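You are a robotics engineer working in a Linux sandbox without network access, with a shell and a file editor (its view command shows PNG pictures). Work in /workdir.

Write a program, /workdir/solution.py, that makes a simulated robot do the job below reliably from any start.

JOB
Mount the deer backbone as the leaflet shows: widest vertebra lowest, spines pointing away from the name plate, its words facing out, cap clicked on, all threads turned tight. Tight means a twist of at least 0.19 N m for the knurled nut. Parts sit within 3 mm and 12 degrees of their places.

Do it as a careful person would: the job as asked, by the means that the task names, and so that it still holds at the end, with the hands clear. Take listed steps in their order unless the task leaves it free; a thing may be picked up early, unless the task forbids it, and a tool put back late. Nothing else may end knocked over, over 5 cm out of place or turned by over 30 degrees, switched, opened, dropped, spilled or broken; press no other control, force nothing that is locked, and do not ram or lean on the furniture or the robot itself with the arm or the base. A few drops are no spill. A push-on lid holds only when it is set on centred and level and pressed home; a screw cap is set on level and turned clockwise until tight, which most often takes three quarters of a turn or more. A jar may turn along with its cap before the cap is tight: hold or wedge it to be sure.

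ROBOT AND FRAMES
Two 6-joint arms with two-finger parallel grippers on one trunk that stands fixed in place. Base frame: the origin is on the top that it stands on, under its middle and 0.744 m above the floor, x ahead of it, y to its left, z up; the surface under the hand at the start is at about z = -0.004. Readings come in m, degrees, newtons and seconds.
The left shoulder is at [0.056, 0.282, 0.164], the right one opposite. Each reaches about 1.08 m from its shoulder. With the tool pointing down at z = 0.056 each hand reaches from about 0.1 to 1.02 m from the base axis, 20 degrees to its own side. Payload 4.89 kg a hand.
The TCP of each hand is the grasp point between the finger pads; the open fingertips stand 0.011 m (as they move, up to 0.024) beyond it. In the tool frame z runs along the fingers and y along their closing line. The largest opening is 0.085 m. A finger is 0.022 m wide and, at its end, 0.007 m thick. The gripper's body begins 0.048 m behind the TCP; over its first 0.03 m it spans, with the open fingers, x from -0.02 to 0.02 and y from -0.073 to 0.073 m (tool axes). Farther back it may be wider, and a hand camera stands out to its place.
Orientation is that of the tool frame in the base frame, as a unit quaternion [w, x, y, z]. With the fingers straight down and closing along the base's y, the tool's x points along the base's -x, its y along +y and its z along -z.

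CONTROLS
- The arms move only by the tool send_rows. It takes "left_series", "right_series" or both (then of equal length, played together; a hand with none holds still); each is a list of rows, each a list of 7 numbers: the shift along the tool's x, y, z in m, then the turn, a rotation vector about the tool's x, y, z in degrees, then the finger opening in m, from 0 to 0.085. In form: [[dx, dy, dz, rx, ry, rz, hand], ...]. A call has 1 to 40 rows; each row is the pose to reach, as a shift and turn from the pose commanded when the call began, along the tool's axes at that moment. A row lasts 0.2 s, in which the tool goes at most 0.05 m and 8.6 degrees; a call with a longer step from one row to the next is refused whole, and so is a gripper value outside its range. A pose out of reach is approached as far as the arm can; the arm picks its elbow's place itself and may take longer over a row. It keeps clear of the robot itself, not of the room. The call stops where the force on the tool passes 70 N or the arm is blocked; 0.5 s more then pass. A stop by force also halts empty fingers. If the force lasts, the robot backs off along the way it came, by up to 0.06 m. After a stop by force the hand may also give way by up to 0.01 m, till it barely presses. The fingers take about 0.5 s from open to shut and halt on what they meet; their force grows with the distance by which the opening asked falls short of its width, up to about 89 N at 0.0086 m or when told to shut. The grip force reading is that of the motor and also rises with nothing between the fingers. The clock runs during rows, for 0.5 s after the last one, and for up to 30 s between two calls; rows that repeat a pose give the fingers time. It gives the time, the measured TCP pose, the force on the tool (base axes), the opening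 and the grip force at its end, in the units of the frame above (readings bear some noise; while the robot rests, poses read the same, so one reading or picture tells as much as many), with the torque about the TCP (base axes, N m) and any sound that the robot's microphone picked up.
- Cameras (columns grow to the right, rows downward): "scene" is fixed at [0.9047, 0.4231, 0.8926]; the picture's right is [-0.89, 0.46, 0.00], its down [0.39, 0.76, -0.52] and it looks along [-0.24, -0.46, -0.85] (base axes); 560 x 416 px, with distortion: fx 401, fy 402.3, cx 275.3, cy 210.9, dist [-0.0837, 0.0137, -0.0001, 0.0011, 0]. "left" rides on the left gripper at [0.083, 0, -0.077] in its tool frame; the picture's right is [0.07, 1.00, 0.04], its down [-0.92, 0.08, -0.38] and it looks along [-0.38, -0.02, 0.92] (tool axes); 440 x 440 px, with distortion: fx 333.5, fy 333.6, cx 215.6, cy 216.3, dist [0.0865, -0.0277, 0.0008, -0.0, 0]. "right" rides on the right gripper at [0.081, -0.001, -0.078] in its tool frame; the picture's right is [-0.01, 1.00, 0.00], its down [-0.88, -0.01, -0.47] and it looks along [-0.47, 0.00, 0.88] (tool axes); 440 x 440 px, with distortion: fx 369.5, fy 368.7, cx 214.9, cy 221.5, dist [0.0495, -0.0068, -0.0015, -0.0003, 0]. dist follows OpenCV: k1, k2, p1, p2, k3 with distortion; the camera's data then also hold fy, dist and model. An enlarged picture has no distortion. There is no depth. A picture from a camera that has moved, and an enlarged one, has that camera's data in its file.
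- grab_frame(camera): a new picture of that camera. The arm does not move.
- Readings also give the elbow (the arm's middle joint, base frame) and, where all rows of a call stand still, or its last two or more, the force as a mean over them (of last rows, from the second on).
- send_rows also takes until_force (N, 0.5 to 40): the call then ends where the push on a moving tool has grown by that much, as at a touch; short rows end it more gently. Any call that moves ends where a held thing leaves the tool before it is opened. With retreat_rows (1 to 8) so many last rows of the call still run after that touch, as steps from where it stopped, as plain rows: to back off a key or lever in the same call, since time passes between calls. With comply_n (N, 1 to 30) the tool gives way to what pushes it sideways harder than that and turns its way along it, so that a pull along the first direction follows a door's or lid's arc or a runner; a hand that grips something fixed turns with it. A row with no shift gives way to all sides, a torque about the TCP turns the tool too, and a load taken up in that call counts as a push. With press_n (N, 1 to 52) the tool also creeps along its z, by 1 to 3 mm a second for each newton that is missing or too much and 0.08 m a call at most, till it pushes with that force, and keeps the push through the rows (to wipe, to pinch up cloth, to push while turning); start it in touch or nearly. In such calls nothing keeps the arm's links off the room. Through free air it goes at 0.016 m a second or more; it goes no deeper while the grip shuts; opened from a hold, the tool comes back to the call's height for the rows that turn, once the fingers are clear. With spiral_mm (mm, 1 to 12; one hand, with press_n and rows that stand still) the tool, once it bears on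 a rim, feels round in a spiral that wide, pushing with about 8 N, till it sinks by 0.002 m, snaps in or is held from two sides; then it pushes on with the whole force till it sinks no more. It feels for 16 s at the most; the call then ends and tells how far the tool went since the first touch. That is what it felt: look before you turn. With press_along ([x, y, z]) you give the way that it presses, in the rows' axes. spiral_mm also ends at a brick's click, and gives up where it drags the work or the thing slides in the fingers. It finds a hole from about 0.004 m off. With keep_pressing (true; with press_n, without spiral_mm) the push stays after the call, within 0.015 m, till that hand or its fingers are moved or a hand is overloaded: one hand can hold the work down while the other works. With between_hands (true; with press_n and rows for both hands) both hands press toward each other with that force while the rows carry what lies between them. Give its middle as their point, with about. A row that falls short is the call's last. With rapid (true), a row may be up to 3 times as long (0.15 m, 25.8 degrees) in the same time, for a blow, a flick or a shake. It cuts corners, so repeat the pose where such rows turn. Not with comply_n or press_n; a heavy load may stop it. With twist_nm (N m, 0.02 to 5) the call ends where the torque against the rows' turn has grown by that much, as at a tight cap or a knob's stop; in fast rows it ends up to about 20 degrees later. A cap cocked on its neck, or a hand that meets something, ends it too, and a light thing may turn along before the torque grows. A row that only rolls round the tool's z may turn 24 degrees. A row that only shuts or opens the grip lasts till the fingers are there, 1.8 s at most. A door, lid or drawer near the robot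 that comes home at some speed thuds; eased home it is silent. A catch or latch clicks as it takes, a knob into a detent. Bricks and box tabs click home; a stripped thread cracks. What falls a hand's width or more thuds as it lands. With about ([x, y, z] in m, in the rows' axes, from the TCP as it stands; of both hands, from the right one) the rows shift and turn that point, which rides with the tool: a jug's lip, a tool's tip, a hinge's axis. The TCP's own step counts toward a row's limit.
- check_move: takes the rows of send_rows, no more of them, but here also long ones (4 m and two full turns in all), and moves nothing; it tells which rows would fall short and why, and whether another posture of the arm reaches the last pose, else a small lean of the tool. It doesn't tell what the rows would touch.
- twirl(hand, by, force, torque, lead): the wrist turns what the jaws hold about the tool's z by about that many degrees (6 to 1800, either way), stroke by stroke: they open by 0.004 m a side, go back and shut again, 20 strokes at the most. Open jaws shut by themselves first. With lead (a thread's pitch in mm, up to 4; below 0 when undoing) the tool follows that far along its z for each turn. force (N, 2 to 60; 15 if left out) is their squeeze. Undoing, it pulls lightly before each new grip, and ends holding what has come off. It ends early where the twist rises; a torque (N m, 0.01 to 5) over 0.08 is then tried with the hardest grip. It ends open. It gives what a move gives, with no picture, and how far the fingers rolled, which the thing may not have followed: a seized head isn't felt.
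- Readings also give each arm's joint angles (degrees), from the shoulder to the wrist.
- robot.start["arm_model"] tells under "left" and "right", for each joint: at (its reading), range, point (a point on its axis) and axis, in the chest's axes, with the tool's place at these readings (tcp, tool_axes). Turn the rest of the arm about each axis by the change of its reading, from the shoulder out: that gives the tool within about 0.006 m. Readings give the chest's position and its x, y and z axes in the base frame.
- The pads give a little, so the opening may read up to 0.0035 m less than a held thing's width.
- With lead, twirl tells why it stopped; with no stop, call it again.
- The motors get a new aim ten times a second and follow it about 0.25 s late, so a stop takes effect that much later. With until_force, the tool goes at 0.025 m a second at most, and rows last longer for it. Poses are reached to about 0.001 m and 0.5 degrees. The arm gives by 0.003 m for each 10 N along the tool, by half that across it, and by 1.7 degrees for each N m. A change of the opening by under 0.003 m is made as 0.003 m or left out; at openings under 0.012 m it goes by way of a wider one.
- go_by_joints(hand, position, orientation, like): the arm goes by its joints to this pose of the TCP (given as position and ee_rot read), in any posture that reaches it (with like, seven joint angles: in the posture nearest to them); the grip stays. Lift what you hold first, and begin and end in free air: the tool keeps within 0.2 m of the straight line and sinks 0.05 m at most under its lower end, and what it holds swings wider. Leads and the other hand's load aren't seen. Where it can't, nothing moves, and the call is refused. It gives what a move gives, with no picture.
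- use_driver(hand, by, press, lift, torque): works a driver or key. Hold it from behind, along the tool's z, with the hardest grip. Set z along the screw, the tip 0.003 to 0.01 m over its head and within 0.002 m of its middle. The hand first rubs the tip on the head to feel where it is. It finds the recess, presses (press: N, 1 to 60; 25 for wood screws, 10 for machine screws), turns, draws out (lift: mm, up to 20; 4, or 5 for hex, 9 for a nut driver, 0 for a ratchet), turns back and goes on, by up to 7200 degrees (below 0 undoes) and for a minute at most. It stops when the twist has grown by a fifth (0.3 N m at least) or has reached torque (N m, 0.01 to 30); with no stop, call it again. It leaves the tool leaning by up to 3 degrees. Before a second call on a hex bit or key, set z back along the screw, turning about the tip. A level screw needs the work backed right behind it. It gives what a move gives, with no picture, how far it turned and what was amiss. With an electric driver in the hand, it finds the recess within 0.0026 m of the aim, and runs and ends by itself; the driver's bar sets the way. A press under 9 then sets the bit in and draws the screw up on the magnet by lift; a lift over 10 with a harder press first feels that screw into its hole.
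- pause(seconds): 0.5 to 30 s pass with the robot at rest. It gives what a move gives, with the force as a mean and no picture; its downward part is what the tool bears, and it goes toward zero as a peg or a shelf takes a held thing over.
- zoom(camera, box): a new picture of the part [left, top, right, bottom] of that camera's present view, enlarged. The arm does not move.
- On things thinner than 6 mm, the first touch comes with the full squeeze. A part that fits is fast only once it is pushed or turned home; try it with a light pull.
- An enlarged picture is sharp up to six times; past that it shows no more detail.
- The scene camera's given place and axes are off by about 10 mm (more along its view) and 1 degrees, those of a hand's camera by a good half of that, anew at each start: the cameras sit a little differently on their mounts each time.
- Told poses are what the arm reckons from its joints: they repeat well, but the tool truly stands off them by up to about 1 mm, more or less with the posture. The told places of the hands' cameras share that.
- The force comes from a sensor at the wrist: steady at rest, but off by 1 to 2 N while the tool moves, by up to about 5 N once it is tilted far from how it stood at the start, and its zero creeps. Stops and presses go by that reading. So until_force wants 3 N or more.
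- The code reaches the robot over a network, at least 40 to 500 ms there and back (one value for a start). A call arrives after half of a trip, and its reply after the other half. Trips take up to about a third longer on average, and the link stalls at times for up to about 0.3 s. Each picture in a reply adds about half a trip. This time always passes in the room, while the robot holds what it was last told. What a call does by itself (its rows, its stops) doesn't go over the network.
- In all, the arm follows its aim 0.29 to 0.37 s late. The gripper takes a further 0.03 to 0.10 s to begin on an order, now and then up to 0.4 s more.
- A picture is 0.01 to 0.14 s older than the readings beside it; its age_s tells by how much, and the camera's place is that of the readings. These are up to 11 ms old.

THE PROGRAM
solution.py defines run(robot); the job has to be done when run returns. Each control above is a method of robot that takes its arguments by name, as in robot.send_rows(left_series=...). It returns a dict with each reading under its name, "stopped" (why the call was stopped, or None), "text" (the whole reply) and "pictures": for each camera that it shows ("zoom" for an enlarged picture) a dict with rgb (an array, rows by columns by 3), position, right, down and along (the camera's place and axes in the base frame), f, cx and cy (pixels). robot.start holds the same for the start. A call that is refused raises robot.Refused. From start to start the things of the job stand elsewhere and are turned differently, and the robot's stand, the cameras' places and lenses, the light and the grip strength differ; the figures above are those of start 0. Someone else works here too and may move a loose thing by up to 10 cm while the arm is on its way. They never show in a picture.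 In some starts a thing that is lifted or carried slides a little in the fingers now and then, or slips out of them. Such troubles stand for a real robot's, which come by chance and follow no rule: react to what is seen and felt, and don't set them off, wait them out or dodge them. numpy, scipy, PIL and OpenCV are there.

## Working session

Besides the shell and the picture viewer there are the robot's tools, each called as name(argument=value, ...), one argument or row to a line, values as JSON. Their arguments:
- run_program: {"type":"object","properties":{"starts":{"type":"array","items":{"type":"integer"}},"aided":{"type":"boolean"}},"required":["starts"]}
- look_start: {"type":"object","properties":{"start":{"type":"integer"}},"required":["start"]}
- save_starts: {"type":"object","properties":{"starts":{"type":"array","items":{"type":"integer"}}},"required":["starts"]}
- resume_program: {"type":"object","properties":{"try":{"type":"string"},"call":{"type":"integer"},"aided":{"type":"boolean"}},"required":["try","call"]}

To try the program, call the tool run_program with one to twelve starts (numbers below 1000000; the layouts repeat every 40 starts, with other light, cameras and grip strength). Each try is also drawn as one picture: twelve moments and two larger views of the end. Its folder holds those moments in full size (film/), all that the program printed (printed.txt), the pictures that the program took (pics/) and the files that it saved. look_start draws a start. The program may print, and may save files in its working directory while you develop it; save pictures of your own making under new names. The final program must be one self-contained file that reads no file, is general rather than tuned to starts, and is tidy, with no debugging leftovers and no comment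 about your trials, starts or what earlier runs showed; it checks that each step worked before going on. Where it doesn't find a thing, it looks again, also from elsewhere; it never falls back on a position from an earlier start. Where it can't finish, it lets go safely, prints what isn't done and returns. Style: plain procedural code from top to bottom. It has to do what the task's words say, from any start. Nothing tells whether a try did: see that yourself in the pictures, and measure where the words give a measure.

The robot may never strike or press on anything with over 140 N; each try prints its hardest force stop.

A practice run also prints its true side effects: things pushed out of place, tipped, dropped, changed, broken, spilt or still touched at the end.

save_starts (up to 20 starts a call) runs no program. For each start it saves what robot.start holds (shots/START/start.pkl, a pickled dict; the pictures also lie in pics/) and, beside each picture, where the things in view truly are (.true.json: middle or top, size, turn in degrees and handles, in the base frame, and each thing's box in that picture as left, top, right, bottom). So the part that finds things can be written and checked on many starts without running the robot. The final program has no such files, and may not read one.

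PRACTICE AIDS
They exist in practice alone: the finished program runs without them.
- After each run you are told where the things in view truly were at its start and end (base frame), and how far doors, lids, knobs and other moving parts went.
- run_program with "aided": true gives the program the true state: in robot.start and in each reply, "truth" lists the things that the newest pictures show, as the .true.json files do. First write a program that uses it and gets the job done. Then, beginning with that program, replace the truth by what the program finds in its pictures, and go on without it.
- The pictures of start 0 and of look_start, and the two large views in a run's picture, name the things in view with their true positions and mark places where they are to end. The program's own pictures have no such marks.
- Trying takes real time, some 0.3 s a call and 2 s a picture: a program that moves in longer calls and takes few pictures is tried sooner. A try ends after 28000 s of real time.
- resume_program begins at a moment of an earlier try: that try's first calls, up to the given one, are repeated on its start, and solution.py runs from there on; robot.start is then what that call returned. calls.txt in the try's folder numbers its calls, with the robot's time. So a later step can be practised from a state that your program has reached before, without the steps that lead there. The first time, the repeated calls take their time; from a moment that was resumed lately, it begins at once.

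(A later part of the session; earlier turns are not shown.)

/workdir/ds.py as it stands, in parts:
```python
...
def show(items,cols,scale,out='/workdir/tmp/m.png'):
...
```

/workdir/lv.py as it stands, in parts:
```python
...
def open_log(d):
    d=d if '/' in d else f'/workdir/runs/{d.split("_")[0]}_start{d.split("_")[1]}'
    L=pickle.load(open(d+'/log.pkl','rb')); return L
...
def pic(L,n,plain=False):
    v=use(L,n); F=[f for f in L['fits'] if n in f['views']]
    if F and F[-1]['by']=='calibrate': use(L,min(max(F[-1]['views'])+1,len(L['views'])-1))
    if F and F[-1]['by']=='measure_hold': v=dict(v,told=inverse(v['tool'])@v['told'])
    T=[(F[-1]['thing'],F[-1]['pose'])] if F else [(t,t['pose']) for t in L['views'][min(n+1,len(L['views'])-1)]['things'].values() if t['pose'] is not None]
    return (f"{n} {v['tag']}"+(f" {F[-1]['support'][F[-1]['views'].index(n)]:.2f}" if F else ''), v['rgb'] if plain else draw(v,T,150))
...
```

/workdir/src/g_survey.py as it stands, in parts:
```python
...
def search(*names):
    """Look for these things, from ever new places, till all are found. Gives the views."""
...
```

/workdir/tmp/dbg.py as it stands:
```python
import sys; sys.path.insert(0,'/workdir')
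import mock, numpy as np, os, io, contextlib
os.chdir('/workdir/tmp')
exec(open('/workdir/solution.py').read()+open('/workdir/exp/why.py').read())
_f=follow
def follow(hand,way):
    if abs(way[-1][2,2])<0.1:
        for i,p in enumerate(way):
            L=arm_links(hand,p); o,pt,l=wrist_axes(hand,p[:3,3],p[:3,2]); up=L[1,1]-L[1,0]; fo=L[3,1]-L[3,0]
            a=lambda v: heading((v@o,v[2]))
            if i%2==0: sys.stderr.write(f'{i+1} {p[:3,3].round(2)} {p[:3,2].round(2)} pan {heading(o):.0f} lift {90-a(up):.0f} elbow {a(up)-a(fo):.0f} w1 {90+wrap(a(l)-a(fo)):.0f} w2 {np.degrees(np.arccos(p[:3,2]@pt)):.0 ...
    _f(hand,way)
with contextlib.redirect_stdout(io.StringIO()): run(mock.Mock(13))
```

View /workdir/tmp/m.png

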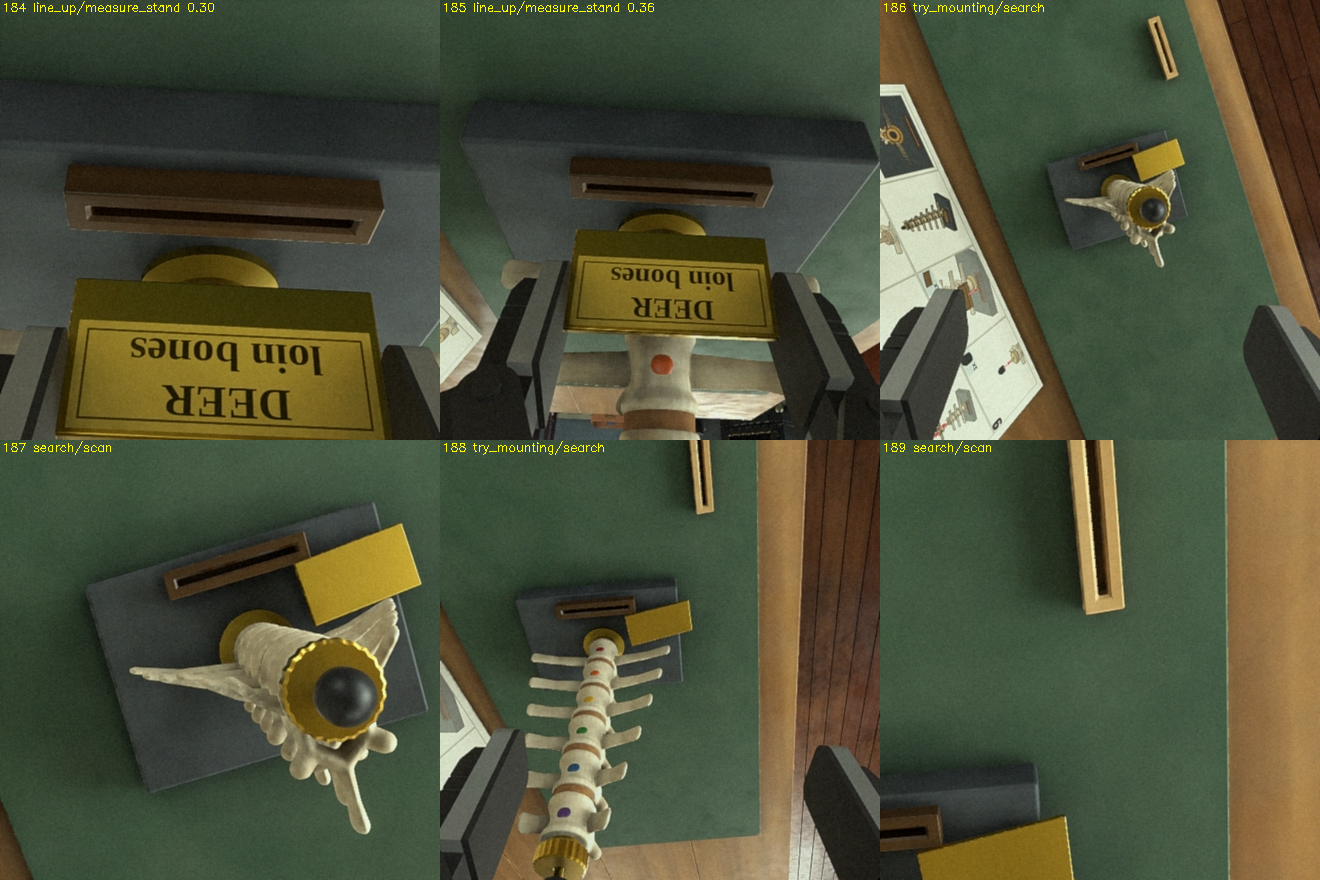

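```bash
cd /workdir && cat src/b_things.py; cat > tmp/ms.py <<'EOF'
import re,glob,numpy as np
R=[]
for f in sorted(glob.glob('/workdir/runs/0[12]*/log.txt')):
    L=open(f).read().split('\n'); cur=''
    for i,l in enumerate(L):
        m=re.search(r'c\d+ (try_mounting|tighten_nut|click_cap) ?(\w*)',l)
        if m: cur=m[2] if m[1][1]=='r' else m[1]
        if re.search(r'c\d+ +measure_(stand|nut|hold) ',l) and 'fit' in L[i+1]:
            kind=re.search(r'measure_(\w+)',l)[1]; ln=L[i+1+(kind=='hold')]
            if 'fit' not in ln: continue
            s=[float(x) for x in re.search(r'\[([\d. ]+)\]$',ln.strip())[1].split()]
            a,b=[np.array(x,float) for x in re.findall(r'<(\S+) (\S+) (\S+) y(\S+)',ln)]
            R.append((kind,cur,max(s),np.linalg.norm((a-b)[:2]),abs(a[3]-b[3]),f.split('/')[3]))
for key in sorted({r[:2] for r in R}):
    S=[r for r in R if r[:2]==key and r[5]>='018']
    if S: print(key,len(S),np.percentile([r[2] for r in S],[0,2,10,50]).round(2),'move',np.percentile([r[3] for r in S],[50,90,100]).round(1),[(r[5][:3]+r[5][9:],r[2],round(float(r[3]),1)) for r in sorted(S,key=lambda r:r[2])[:3]])
EOF
python3 tmp/ms.py; grep -h "left the tool" runs/0[12]*/log.txt | grep " \. " | cut -c1-150 | awk '{$1="";$2="";print}' | cut -c1-140
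```

```text
# ---------------------------------------------------------------- the things' shapes
# A shape is made of convex solids and of marks: loops on or just under a face, such as the rim of a bore.
# Sizes are nominal, in mm; the kit's true scale is measured on the stand. A part's frame lies at the lower end of
# its bore, z along the bore. Assembled, all frames share the stand's axes: spines along +y, slot and words toward -y.

BOARD_THICKNESS = 9 * MM
COLLAR_TOP, ROD_TOP = 30.5 * MM, 251.2 * MM
SLOT_Y, SLOT_TOP, SLOT_FLOOR = -42.3 * MM, 29.2 * MM, 21.5 * MM
PAST_SHOULDER = 35 * MM  # this far down the rod, a part is on its square
NUT_THREAD = 6 * MM  # the last of the nut's way, which it has to be turned
CAP_LOOSE = 7 * MM  # how far the cap goes on before it has to be pressed


def ring(radius, z, count=32):
    angles = np.arange(count) * 2 * np.pi / count
    return np.c_[radius * np.cos(angles), radius * np.sin(angles), np.full(count, z)]


def rectangle(width, depth, z, y=0):
    return np.array([[i * width / 2, y + j * depth / 2, z] for i, j in ((-1, -1), (1, -1), (1, 1), (-1, 1))])


def block(width, depth, bottom, top, y=0):
    return np.vstack([rectangle(width, depth, bottom, y), rectangle(width, depth, top, y)])


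def lathe(*profile):
    return np.vstack([ring(radius, z) for radius, z in profile])


def ball(centre, radii):
    return np.vstack([ring(np.cos(rise), np.sin(rise), 10) for rise in np.radians([-72, -36, 0, 36, 72])]) * radii + centre


def post(x, y, z, radius, half_height):
    """An upright spindle. The hull of two of them is a blade."""
    return np.vstack([ring(radius * girth, z + half_height * rise, 6)
                      for girth, rise in ((0.4, -1), (1, -0.6), (1, 0.6), (0.4, 1))]) + [x, y, 0]


def stand_shape():
    slate, collar, shoulder, top = 20.16, 30.50, 221.31, 251.19
    slot_y, slot_top, rod, tip, lip = -42.30, 29.24, 5.90, 2.51, 2.08
    solids = [block(147, 107.87, 0, slate), block(70.71, 13.61, slate, slot_top, slot_y),
              lathe((19.7, slate), (19.7, 24.69), (13.27, collar)),
              np.vstack([block(rod, rod, collar, shoulder), rectangle(3, 3, 223.11)]),
              lathe((tip, 220), (tip, top - 1), (tip - 0.5, top - 0.3), (1.2, top))]
    width, depth = 59.80, 3.41
    marks = [(rectangle(width + lip, depth + lip, slot_top, slot_y), EZ, 0), (rectangle(width, depth, slot_top - 1.01, slot_y), EZ, 1.5)]
    return solids, marks


def disc_shape():
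    radius, height, bore, rim = 12.31, 5.90, 4.55, 5.59
    marks = [(ring(rim, height), EZ, 0), (ring(bore, height - 1), EZ, 1), (ring(rim, 0), -EZ, 0), (ring(bore, 1), -EZ, 1)]
    return [lathe((radius, 0), (radius, height))], marks


def nut_shape():
    radius, face, boss, height, bore, rim = 13.79, 12.88, 3.71, 13.63, 2.77, 3.05
    wheel = lathe((face, boss), (radius, boss + 1), (radius, height - 1), (face, height))
    marks = [(ring(rim, height), EZ, 0), (ring(bore, height - 0.5), EZ, 1), (ring(bore + 1, 0), -EZ, 0), (ring(bore, 1), -EZ, 1)]
    return [wheel, lathe((8.5, 0), (8.5, boss))], marks


def cap_shape():
    return [lathe((6.63, 0), (7.30, 5), (7.31, 9), (6.73, 13), (4.01, 17), (0.5, 18.73))], []


def plate_shape():
    label = rectangle(55.17, 20.75, -1.5, 19.43)[:, [0, 2, 1]]
    return [block(58.43, 2.96, 0, 31.4)], [(label, -EY, 0)]


def holder_shape():
    return [block(70.7, 13.6, 0, 9)], []


def bone_shape(rank):
    height, reach, length = 29.42 - 0.98 * rank, 60.91 - 7.36 * rank, 39.07 + 0.97 * rank
    radius, face, waist, level = 13.51, 12.82, 9.21, height / 2
    body = [lathe((face, 0), (radius, 1.5), (radius, 3), (waist, 8)), lathe((waist, 2), (waist, height - 2)),
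            lathe((waist, height - 8), (radius, height - 3), (radius, height - 1.5), (face, height))]
    elbow = post(0.57 * reach + 4.31, -0.43, level - 0.22, 1.77, 4.81)
    corner, fork = post(8.54, 17.43, level + 0.11, 2.87, 7.55), post(0, 25.20, level + 0.92, 2.47, 6.85)
    half = [np.vstack([post(10, 4.86, level - 0.22, 3.12, 1.43), elbow]),
            np.vstack([elbow, post(reach, -7.81, level + 2.60, 1.45, 5.97)]),
            np.vstack([post(9.53, 8, level + 0.56, 1.87, 7.63), corner]), np.vstack([corner, fork]),
            ball([12.25, 21.05, level + 7.48], [3.94, 3.44, 3.54]), ball([6.53, 24.50, level - 7.31], [2.90, 2.51, 4.12])]
    spine = np.vstack([post(0, 25, level + 0.45, 2.07, 7.25), post(0, length, level + 0.80, 2.22, 7.58)])
    marks = [(rectangle(side, side, z), normal, depth) for side, depth in ((9.84, 0), (6.17, 1.5))
             for z, normal in ((height - depth, EZ), (depth, -EZ))]
    return body + half + [solid * [-1, 1, 1] for solid in half] + [spine], marks


def leaflet_shape():
    return [np.vstack([rectangle(420.00, 1, 1), rectangle(420.00, 1, 263.00, 150.00)])], []


def board_shape():
    return [block(823.5, 303.7, -0.1, 0)], []


def pedestal_shape():
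    return [lathe((7, -8), (7, 0))], []


# For each kind: its shape, how closely that follows the real thing, and the spacing of its obstacle points.
KINDS = {'stand': (stand_shape, 0.6 * MM, 8 * MM), 'bone': (bone_shape, 0.7 * MM, 5 * MM),
         'disc': (disc_shape, 0.4 * MM, 5 * MM), 'nut': (nut_shape, 0.5 * MM, 5 * MM),
         'cap': (cap_shape, 0.4 * MM, 4 * MM), 'plate': (plate_shape, 0.5 * MM, 6 * MM),
         'holder': (holder_shape, 0.6 * MM, 7 * MM), 'pedestal': (pedestal_shape, 0.6 * MM, 7 * MM),
         'leaflet': (leaflet_shape, 5 * MM, 20 * MM), 'board': (board_shape, 3 * MM, 50 * MM)}


def surface_points(triangles, spacing):
    points = [triangles.reshape(-1, 3)]
    for a, b, c in triangles[np.ptp(triangles, axis=1).max(1) > spacing]:
        points += [line(a, point, spacing / 2) for point in line(b, c, spacing / 2)]
    points = np.vstack(points)
    return points[np.unique(np.floor(points / spacing), axis=0, return_index=True)[1]]


@functools.cache
def shape(kind, *rank):
    """A shape's corners, the planes of its faces, its edges with their two faces each, and its marks."""
    builder, grain, spacing = KINDS[kind]
    solids, marks = builder(*rank)
    planes, firsts, edges, sides, triangles = [], [], [], [], []
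    for solid in solids:
        hull = ConvexHull(solid * MM)
        firsts.append(len(planes))
        for face, (corners, neighbours) in enumerate(zip(hull.simplices, hull.neighbors)):
            for corner, neighbour in enumerate(neighbours):
                if face < neighbour and hull.equations[face, :3] @ hull.equations[neighbour, :3] < 0.99999:
                    edges.append(hull.points[np.delete(corners, corner)])
                    sides.append((len(planes) + face, len(planes) + neighbour))
        planes.extend(hull.equations)
        triangles.extend(hull.points[hull.simplices])
    planes, sides, corners = np.array(planes), np.array(sides), np.vstack(solids) * MM
    low, high = corners.min(0), corners.max(0)
    bend = (planes[sides[:, 0], :3] * planes[sides[:, 1], :3]).sum(1)
    return {'solids': [solid * MM for solid in solids], 'planes': planes, 'firsts': firsts, 'edges': np.array(edges), 'sides': sides,
            'creases': (bend < 0.8) & (kind != 'bone'), 'size': high - low, 'middle': (low + high) / 2, 'grain': grain,
            'marks': [(np.stack([loop, np.roll(loop, 1, 0)], 1) * MM, normal, depth * MM) for loop, normal, depth in marks],
            'cloud': surface_points(np.array(triangles), spacing)}


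def shape_of(thing):
    return shape('bone', thing['rank']) if thing['kind'] == 'bone' else shape(thing['kind'])


def scale_of(thing):
    return 1.0 if thing['kind'] == 'leaflet' else state['scale']


def size(thing):
    return shape_of(thing)['size'] * scale_of(thing)


def middle(thing):
    """The middle of a thing's bounding box, in its own frame."""
    return shape_of(thing)['middle'] * scale_of(thing)


def centre(thing, pose=None):
    return carry(thing['pose'] if pose is None else pose, middle(thing))


def turned_over(thing, pose, axis=EY):
    """The pose after half a turn about one of the thing's axes, which leaves its outline much the same."""
    return pose @ shift(*middle(thing)) @ turn(axis, 180) @ shift(*-middle(thing))


def cloud_of(thing, pose):
    return balls(carry(pose, shape_of(thing)['cloud'] * scale_of(thing)), 0.0)


def placed(*but):
    """The things whose places are known, but for the board and those named."""
    return [thing for name, thing in things.items() if thing['pose'] is not None and name not in ('board', *but)]


def beyond_board(points):
    """How far outside the board's outline the points lie; below zero within it."""
    board = things['board']
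    return (np.abs(carry(inverse(board['pose']), points)[..., :2]) - size(board)[:2] / 2).max(-1)


def ground(points, margin=0.0):
    """The height of the board or, beside it, of the table under the points."""
    return state['board_z'] - BOARD_THICKNESS * (beyond_board(points) > margin)


('hold', '') 147 [0.04 0.09 0.5  0.61] move [0.  0.1 1.4] [('01814', 0.04, 0.2), ('0188', 0.05, 0.3), ('01811', 0.07, 0.8)]
('hold', 'cap') 89 [0.04 0.44 0.66 0.74] move [0.  0.1 1.5] [('0188', 0.04, 1.0), ('0211', 0.04, 0.9), ('027126', 0.56, 0.0)]
('hold', 'cork') 410 [0.03 0.09 0.49 0.72] move [0.  0.1 2. ] [('0188', 0.03, 0.7), ('01814', 0.04, 0.4), ('0188', 0.05, 0.3)]
('hold', 'name') 128 [0.42 0.47 0.54 0.7 ] move [0.  0.1 0.6] [('02324', 0.42, 0.3), ('02323', 0.44, 0.6), ('01850', 0.46, 0.3)]
('hold', 'nut') 103 [0.33 0.35 0.53 0.67] move [0.  0.1 0.2] [('02050', 0.33, 0.1), ('02050', 0.34, 0.0), ('02050', 0.35, 0.0)]
('hold', 'vertebra') 542 [0.06 0.12 0.5  0.59] move [0.  0.1 1.5] [('01811', 0.06, 0.4), ('01811', 0.07, 0.4), ('01814', 0.07, 0.9)]
('nut', '') 3 [0.59 0.59 0.6  0.66] move [0.6 1.  1.1] [('0197', 0.59, 0.6), ('01914', 0.66, 0.3), ('01948', 0.66, 1.1)]
('nut', 'cap') 41 [0.46 0.49 0.54 0.66] move [0.9 1.8 5.9] [('02648', 0.46, 5.9), ('02422', 0.5, 0.5), ('02320', 0.52, 0.6)]
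('nut', 'click_cap') 36 [0.33 0.34 0.39 0.58] move [0.3 0.7 0.8] [('0197', 0.33, 0.3), ('01955', 0.34, 0.4), ('01911', 0.35, 0.4)]
('nut', 'tighten_nut') 27 [0.49 0.54 0.6  0.65] move [0.4 1.4 3.6] [('01814', 0.49, 3.6), ('02320', 0.58, 0.4), ('02425', 0.59, 1.3)]
('stand', '') 41 [0.65 0.66 0.67 0.73] move [0.2 0.5 0.8] [('01911', 0.65, 0.1), ('0197', 0.66, 0.4), ('02084', 0.66, 0.2)]
('stand', 'click_cap') 36 [0.44 0.54 0.6  0.64] move [0.7 1.6 2. ] [('01811', 0.44, 0.9), ('027121', 0.58, 2.0), ('02084', 0.59, 0.9)]
('stand', 'cork') 126 [0.59 0.59 0.62 0.73] move [0.5 0.9 2.4] [('027122', 0.59, 1.1), ('027122', 0.59, 0.2), ('027122', 0.59, 0.7)]
('stand', 'name') 25 [0.36 0.41 0.49 0.56] move [0.9 2.  4. ] [('027120', 0.36, 1.0), ('02091', 0.46, 0.9), ('02321', 0.48, 1.3)]
('stand', 'nut') 28 [0.52 0.54 0.58 0.67] move [0.4 0.9 1.1] [('0188', 0.52, 0.8), ('027122', 0.56, 1.1), ('02426', 0.57, 0.2)]
('stand', 'tighten_nut') 34 [0.46 0.5  0.54 0.64] move [0.4 0.7 0.7] [('02320', 0.46, 0.4), ('027120', 0.52, 0.5), ('02321', 0.53, 0.4)]
('stand', 'vertebra') 137 [0.56 0.59 0.63 0.68] move [0.4 1.  1.8] [('02648', 0.56, 0.1), ('02320', 0.58, 1.7), ('02426', 0.59, 0.9)]
  . r 16 <625.6 -149.3 210.9 y142.7 l179.7> g50.3/50.4 G 0.0 F [0.4, -0.6, -0.3] Q 0.01 thud stopped in row 6 (right hand): the held t
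  . l 5 <284.9 26.2 88.0 y134.7 l179.6> g21.7/22.4 G 0.1 F [0.3, 0.7, 0.1] Q 0.0 stopped in row 5 (left hand): the held thing left th
  . l 5 <398.3 95.6 95.4 y-131.2 l154.8> g51.6/52.1 G 0.0 F [0.5, 0.8, 0.1] Q 0.01 stopped in row 5 (left hand): the held thing left
  . r 15 <620.9 -234.8 187.5 y-117.3 l179.4> g53.5/54.0 G 0.1 F [-0.2, -0.5, -0.5] Q 0.02 stopped in row 5 (right hand): the held t
  . r 4 <410.6 -1.3 91.6 y-141.9 l179.9> g22.2/22.9 G 0.0 F [0.1, -1.0, -0.4] Q 0.0 stopped in row 4 (right hand): the held thing lef
  . r 12 <520.8 -61.2 317.3 y-151.5 l179.6> g22.2/22.5 G 0.2 F [-1.0, 0.1, -0.2] Q 0.04 thud stopped in row 9 (right hand): the held
  . l 16 <341.2 54.9 80.3 y-171.2 l155.3> g53.3/52.0 G 0.0 F [-0.7, -2.6, 1.4] Q -0.15 stopped in row 6 (left hand): the held thing l
  . l 1 <356.3 75.1 24.1 y8.0 l144.8> g53.3/51.3 G 0.1 F [-1.0, -2.9, 2.4] Q -0.2 stopped in row 1 (left hand): the held thing left t
  . l 1 <352.4 74.8 24.0 y10.3 l145.0> g53.3/53.1 G 0.7 F [-0.6, -3.1, 2.4] Q -0.23 stopped in row 1 (left hand): the held thing left
  . l 1 <349.0 79.6 23.8 y15.0 l145.2> g53.3/53.1 G 0.0 F [-2.0, -3.4, 2.1] Q -0.23 stopped in row 1 (left hand): the held thing left
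  . l 5 <345.1 83.0 57.0 y20.7 l144.9> g53.3/54.5 G 0.0 F [-0.8, -2.6, 1.7] Q -0.17 stopped in row 3 (left hand): the held thing left
  . l 1 <342.8 88.2 24.0 y25.4 l145.4> g53.3/53.1 G 0.0 F [-1.2, -3.5, 2.7] Q -0.2 stopped in row 1 (left hand): the held thing left
  . l 5 <340.3 90.3 50.6 y29.6 l145.0> g53.3/52.4 G 0.0 F [-0.5, -3.2, 2.2] Q -0.21 stopped in row 3 (left hand): the held thing left
  . l 4 <425.2 26.7 91.9 y154.9 l179.8> g22.2/22.1 G 0.3 F [0.2, 0.0, -1.1] Q -0.01 stopped in row 4 (left hand): the held thing left
  . l 5 <425.7 26.5 78.6 y152.9 l179.8> g22.2/22.4 G 0.1 F [0.1, -0.1, -0.2] Q -0.02 stopped in row 5 (left hand): the held thing lef
  . l 1 <498.4 43.9 28.3 y171.6 l145.2> g52.6/51.2 G 0.0 F [-0.5, -0.2, 0.8] Q 0.02 stopped in row 1 (left hand): the held thing left
  . l 29 {'until_force': 3} <468.0 140.3 38.5 y149.4 l116.2> g52.6/50.4 G 0.0 F [-0.2, -0.9, -1.1] Q -0.12 stopped in row 6 (left hand
  . l 1 <399.9 275.9 23.8 y-149.7 l129.6> g52.3/52.8 G 0.0 F [0.9, -0.5, -0.4] Q -0.1 stopped in row 1 (left hand): the held thing le
  . l 9 <396.7 276.5 75.5 y-132.2 l132.9> g52.3/52.8 G 0.1 F [1.3, -0.4, -1.2] Q -0.06 stopped in row 3 (left hand): the held thing l
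  . r 4 <215.4 58.5 98.3 y89.8 l146.1> g22.9/22.9 G 0.0 F [1.6, -1.5, 0.1] Q -0.12 stopped in row 4 (right hand): the held thing left
  . l 18 <366.9 252.7 77.2 y-150.0 l141.1> g52.3/52.8 G 0.0 F [0.1, 1.3, 1.4] Q -0.14 stopped in row 18 (left hand): the held thing l
  . r 4 <581.5 -308.0 83.1 y-150.7 l179.8> g53.5/52.3 G 0.0 F [-0.4, 0.2, 0.2] Q -0.01 stopped in row 4 (right hand): the held thing
  . r 24 <522.5 50.2 326.2 y-119.8 l155.0> g50.9/51.3 G 0.5 F [0.6, -1.3, -0.9] Q 0.06 thud stopped in row 7 (right hand): the held
  . l 11 <360.1 -44.6 302.8 y135.2 l179.5> g23.1/23.2 G 0.1 F [0.9, -0.2, 0.2] Q 0.02 thud stopped in row 8 (left hand): the held th
  . l 23 <423.6 103.1 148.0 y151.6 l163.7> g53.4/53.1 G 0.1 F [-0.5, 1.1, 0.3] Q -0.09 stopped in row 8 (left hand): the held thing
  . l 20 <445.1 -255.0 170.5 y-164.8 l179.7> g53.2/53.1 G 0.1 F [0.5, -0.2, -0.3] Q -0.02 stopped in row 5 (left hand): the held th
```

```bash
cd /workdir && grep -n "ground(" src/*.py sim.py | cut -c1-170; cat > tmp/ms2.py <<'EOF'
import pickle,glob,numpy as np,re
R={}
for f in sorted(glob.glob('/workdir/runs/0[12]*/log.txt')):
    run=f.split('/')[3]; run=run[:4]+run[9:]
    if run<'018' or run[:3] in('021','022'): continue
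    L=open(f).read().split('\n')
    for i,l in enumerate(L):
        m=re.search(r'c\d+ +(is_seated|pick_up|look_closely) \w+ (\w+)',l)
        if not m: continue
        j=i+1; S=[]
        while j<len(L)-1 and f'= {m[1]}' not in L[j] and 'TROUBLE' not in L[j] and 'measure_hold' not in L[j]:
            q=re.search(r'fit (?!board).*\[([\d. ]+)\]$',L[j].strip())
            if q: S.append(float(q[1].split()[-1]))
            q=re.findall(r'\[(0\.\d+) \w+ <',L[j]) if '= recognise' in L[j] else []
            if q: S=(S if m[2]!='name' else [])+[float(x) for x in q]
            j+=1
        if S: R.setdefault((m[1],m[2]),[]).append((round(max(S),2),run,len(S) if m[1]=='is_seated' else '','T' if 'TROUBLE' in L[j] or 'False' in L[j] else ''))
for k,v in sorted(R.items()):
    v.sort(); print(k,len(v),np.percentile([x[0] for x in v],[10,50]).round(2),' '.join(f'{a}({b} {c}{d})' for a,b,c,d in [x for x in v if x[0]>0.2][:7]))
EOF
python3 tmp/ms2.py
```

```text
src/b_things.py:190:def ground(points, margin=0.0):
src/f_find.py:124:        point[2] = ground(point) + rise + 0.005 * (kind == 'disc')
src/h_plan.py:49:    error = (points[:, 2] - ground(points, -MM)).min()
src/h_plan.py:53:    return (tips[:, 2] - ground(tips, margin)).min() - (error if -7.5 * MM < error < 3.5 * MM else 0)
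sim.py:183:            P=W.cloud_of(t,t['pose'])[:,:3]; t['pose']=shift(z=W.ground(W.centre(t))-P[:,2].min())@t['pose']
('is_seated', 'cap') 62 [0.64 0.72] 0.42(026_27 1) 0.56(024_27 1) 0.62(018_11 1) 0.63(018_50 1) 0.64(019_11 1) 0.64(019_55 1) 0.64(024_25 1)
('is_seated', 'cork') 132 [0.66 0.74] 0.31(018_9 4T) 0.57(018_50 1) 0.57(023_24 1) 0.58(020_50 1) 0.59(027_120 1) 0.61(023_20 1) 0.62(020_91 1)
('is_seated', 'name') 23 [0.72 0.78] 0.7(020_49 1) 0.71(024_28 1) 0.72(023_24 1) 0.72(027_126 1) 0.73(018_14 1) 0.73(020_91 1) 0.74(023_21 1)
('is_seated', 'nut') 31 [0.58 0.63] 0.38(020_50 4T) 0.58(020_91 1) 0.58(024_25 1) 0.58(027_120 1) 0.6(018_11 1) 0.6(018_50 1) 0.6(027_132 1)
('is_seated', 'vertebra') 158 [0.52 0.58] 0.42(023_21 3) 0.43(020_91 3) 0.45(027_122 1) 0.48(024_29 1) 0.48(027_121 1) 0.49(023_20 1) 0.49(024_25 2)
('look_closely', 'cap') 59 [0.71 0.76] 0.68(020_91 ) 0.7(024_29 ) 0.7(024_29 ) 0.7(024_29 ) 0.71(024_25 ) 0.71(024_29 ) 0.71(024_29 )
('look_closely', 'cork') 135 [0.85 0.88] 0.83(018_11 ) 0.83(023_20 ) 0.83(024_29 ) 0.84(020_91 ) 0.84(020_91 ) 0.84(020_91 ) 0.84(023_20 )
('look_closely', 'name') 38 [0.76 0.89] 0.21(023_21 ) 0.37(023_21 T) 0.62(024_26 ) 0.82(027_121 ) 0.82(027_122 ) 0.85(018_11 ) 0.86(024_22 )
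('look_closely', 'nut') 39 [0.62 0.65] 0.59(020_49 ) 0.59(027_132 ) 0.61(023_21 ) 0.61(026_29 ) 0.62(018_50 ) 0.63(019_14 ) 0.63(019_48 )
('look_closely', 'vertebra') 190 [0.68 0.73] 0.58(023_23 ) 0.59(024_26 ) 0.62(027_126 ) 0.63(023_20 ) 0.63(027_126 ) 0.64(024_22 ) 0.65(020_84 )
('pick_up', 'cap') 34 [0.68 0.75] 0.6(020_91 ) 0.64(024_28 ) 0.66(027_120 ) 0.68(020_49 ) 0.68(023_24 ) 0.69(018_14 ) 0.7(026_48 )
('pick_up', 'cork') 132 [0.84 0.87] 0.79(024_29 ) 0.8(023_20 ) 0.81(023_20 ) 0.81(026_29 ) 0.82(018_14 ) 0.82(027_126 ) 0.83(018_14 )
('pick_up', 'name') 34 [0.73 0.79] 0.66(027_121 ) 0.72(018_8 ) 0.72(024_22 ) 0.73(023_21 ) 0.74(018_14 ) 0.74(027_120 ) 0.75(018_50 )
('pick_up', 'nut') 35 [0.65 0.67] 0.52(020_50 ) 0.62(019_7 ) 0.65(023_20 ) 0.66(019_11 ) 0.66(019_48 ) 0.66(020_49 ) 0.66(023_24 )
('pick_up', 'vertebra') 184 [0.6  0.65] 0.42(024_22 ) 0.57(018_14 ) 0.57(024_25 ) 0.57(026_48 ) 0.58(020_49 ) 0.58(027_126 ) 0.59(027_121 )
```

```bash
cd /workdir && for r in 023_start21 020_start91 024_start25 018_start9 026_start27; do echo $r; python3 - $r <<'EOF'
import sys,re
L=open(f'/workdir/runs/{sys.argv[1]}/log.txt').read().split('\n')
for i,l in enumerate(L):
    if re.search(r'c\d+ +is_seated',l):
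        j=i+1; F=[]
        while '= is_seated' not in L[j]: 
            if ' fit ' in L[j]: F.append(L[j])
            j+=1
        if len(F)>1 or float(re.search(r'\[([\d.]+)\]$',F[0])[1])<0.46: print('\n'.join(x[14:170] for x in F+[L[j]]))
EOF
done
```

```text
023_start21
   fit vertebra 3 [113] <422.9 47.5 104.7 y-96.6 l0.0> -> <423.2 48.4 103.1 y-96.7 l0.3> [0.27]
   fit vertebra 3 [114] <422.9 47.5 104.7 y-96.6 l0.0> -> <423.2 47.6 104.4 y-92.8 l0.9> [0.31]
   fit vertebra 3 [115] <422.9 47.5 104.7 y-96.6 l0.0> -> <422.4 46.4 105.5 y-91.5 l0.5> [0.42]
   = is_seated True cpu 0.7
020_start91
   fit vertebra 2 [86] <547.9 -47.1 68.3 y94.2 l0.0> -> <548.1 -47.9 65.9 y94.5 l0.1> [0.27]
   fit vertebra 2 [87] <547.9 -47.1 68.3 y94.2 l0.0> -> <546.8 -48.1 68.8 y95.9 l1.1> [0.19]
   fit vertebra 2 [88] <547.9 -47.1 68.3 y94.2 l0.0> -> <547.3 -47.4 69.2 y99.3 l0.1> [0.43]
   = is_seated True cpu 0.7
024_start25
   fit vertebra 4 [124] <421.0 -25.2 140.1 y134.6 l0.0> -> <421.0 -24.9 140.3 y135.2 l0.4> [0.25]
   fit vertebra 4 [125] <421.0 -25.2 140.1 y134.6 l0.0> -> <421.0 -24.1 140.1 y141.7 l0.2> [0.49]
   = is_seated True cpu 0.5
018_start9
   fit cork disc 2 [106] <438.0 88.1 98.2 y-122.1 l0.0> -> <435.6 88.5 101.8 y-122.4 l0.3> [0.31]
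   fit cork disc 2 [107] <438.0 88.1 98.2 y-122.1 l0.0> -> <437.6 88.8 93.1 y-122.3 l0.5> [0.31]
   fit cork disc 2 [108] <438.0 88.1 98.2 y-122.1 l0.0> -> <437.3 88.1 94.0 y-122.0 l1.1> [0.3]
   fit cork disc 2 [109] <438.0 88.1 98.2 y-122.1 l0.0> -> <438.4 88.5 92.8 y-122.7 l1.7> [0.29]
   = is_seated False cpu 1.0
026_start27
   fit cap [185] <266.9 35.6 256.5 y145.1 l0.0> -> <266.6 35.3 254.9 y144.4 l0.8> [0.42]
   = is_seated True cpu 0.2
```

```bash
cd /workdir && cat > tmp/mv.py <<'EOF'
import sys
exec(open('/workdir/lv.py').read().split("if __name__")[0])
P=[]; plain='p' in sys.argv
for a in sys.argv[1:]:
    if a=='p': continue
    r,ns=a.split(':'); L=open_log(r)
    P+=[pic(L,int(n),plain) for n in ns.split(',')]
show(P,4 if len(P)>6 else 3,0.8 if len(P)>6 else 1)
EOF
OMP_NUM_THREADS=1 python3 tmp/mv.py 023_21:113,114,115 020_91:86,87,88 024_25:124,125
```

```text
(no output)
```

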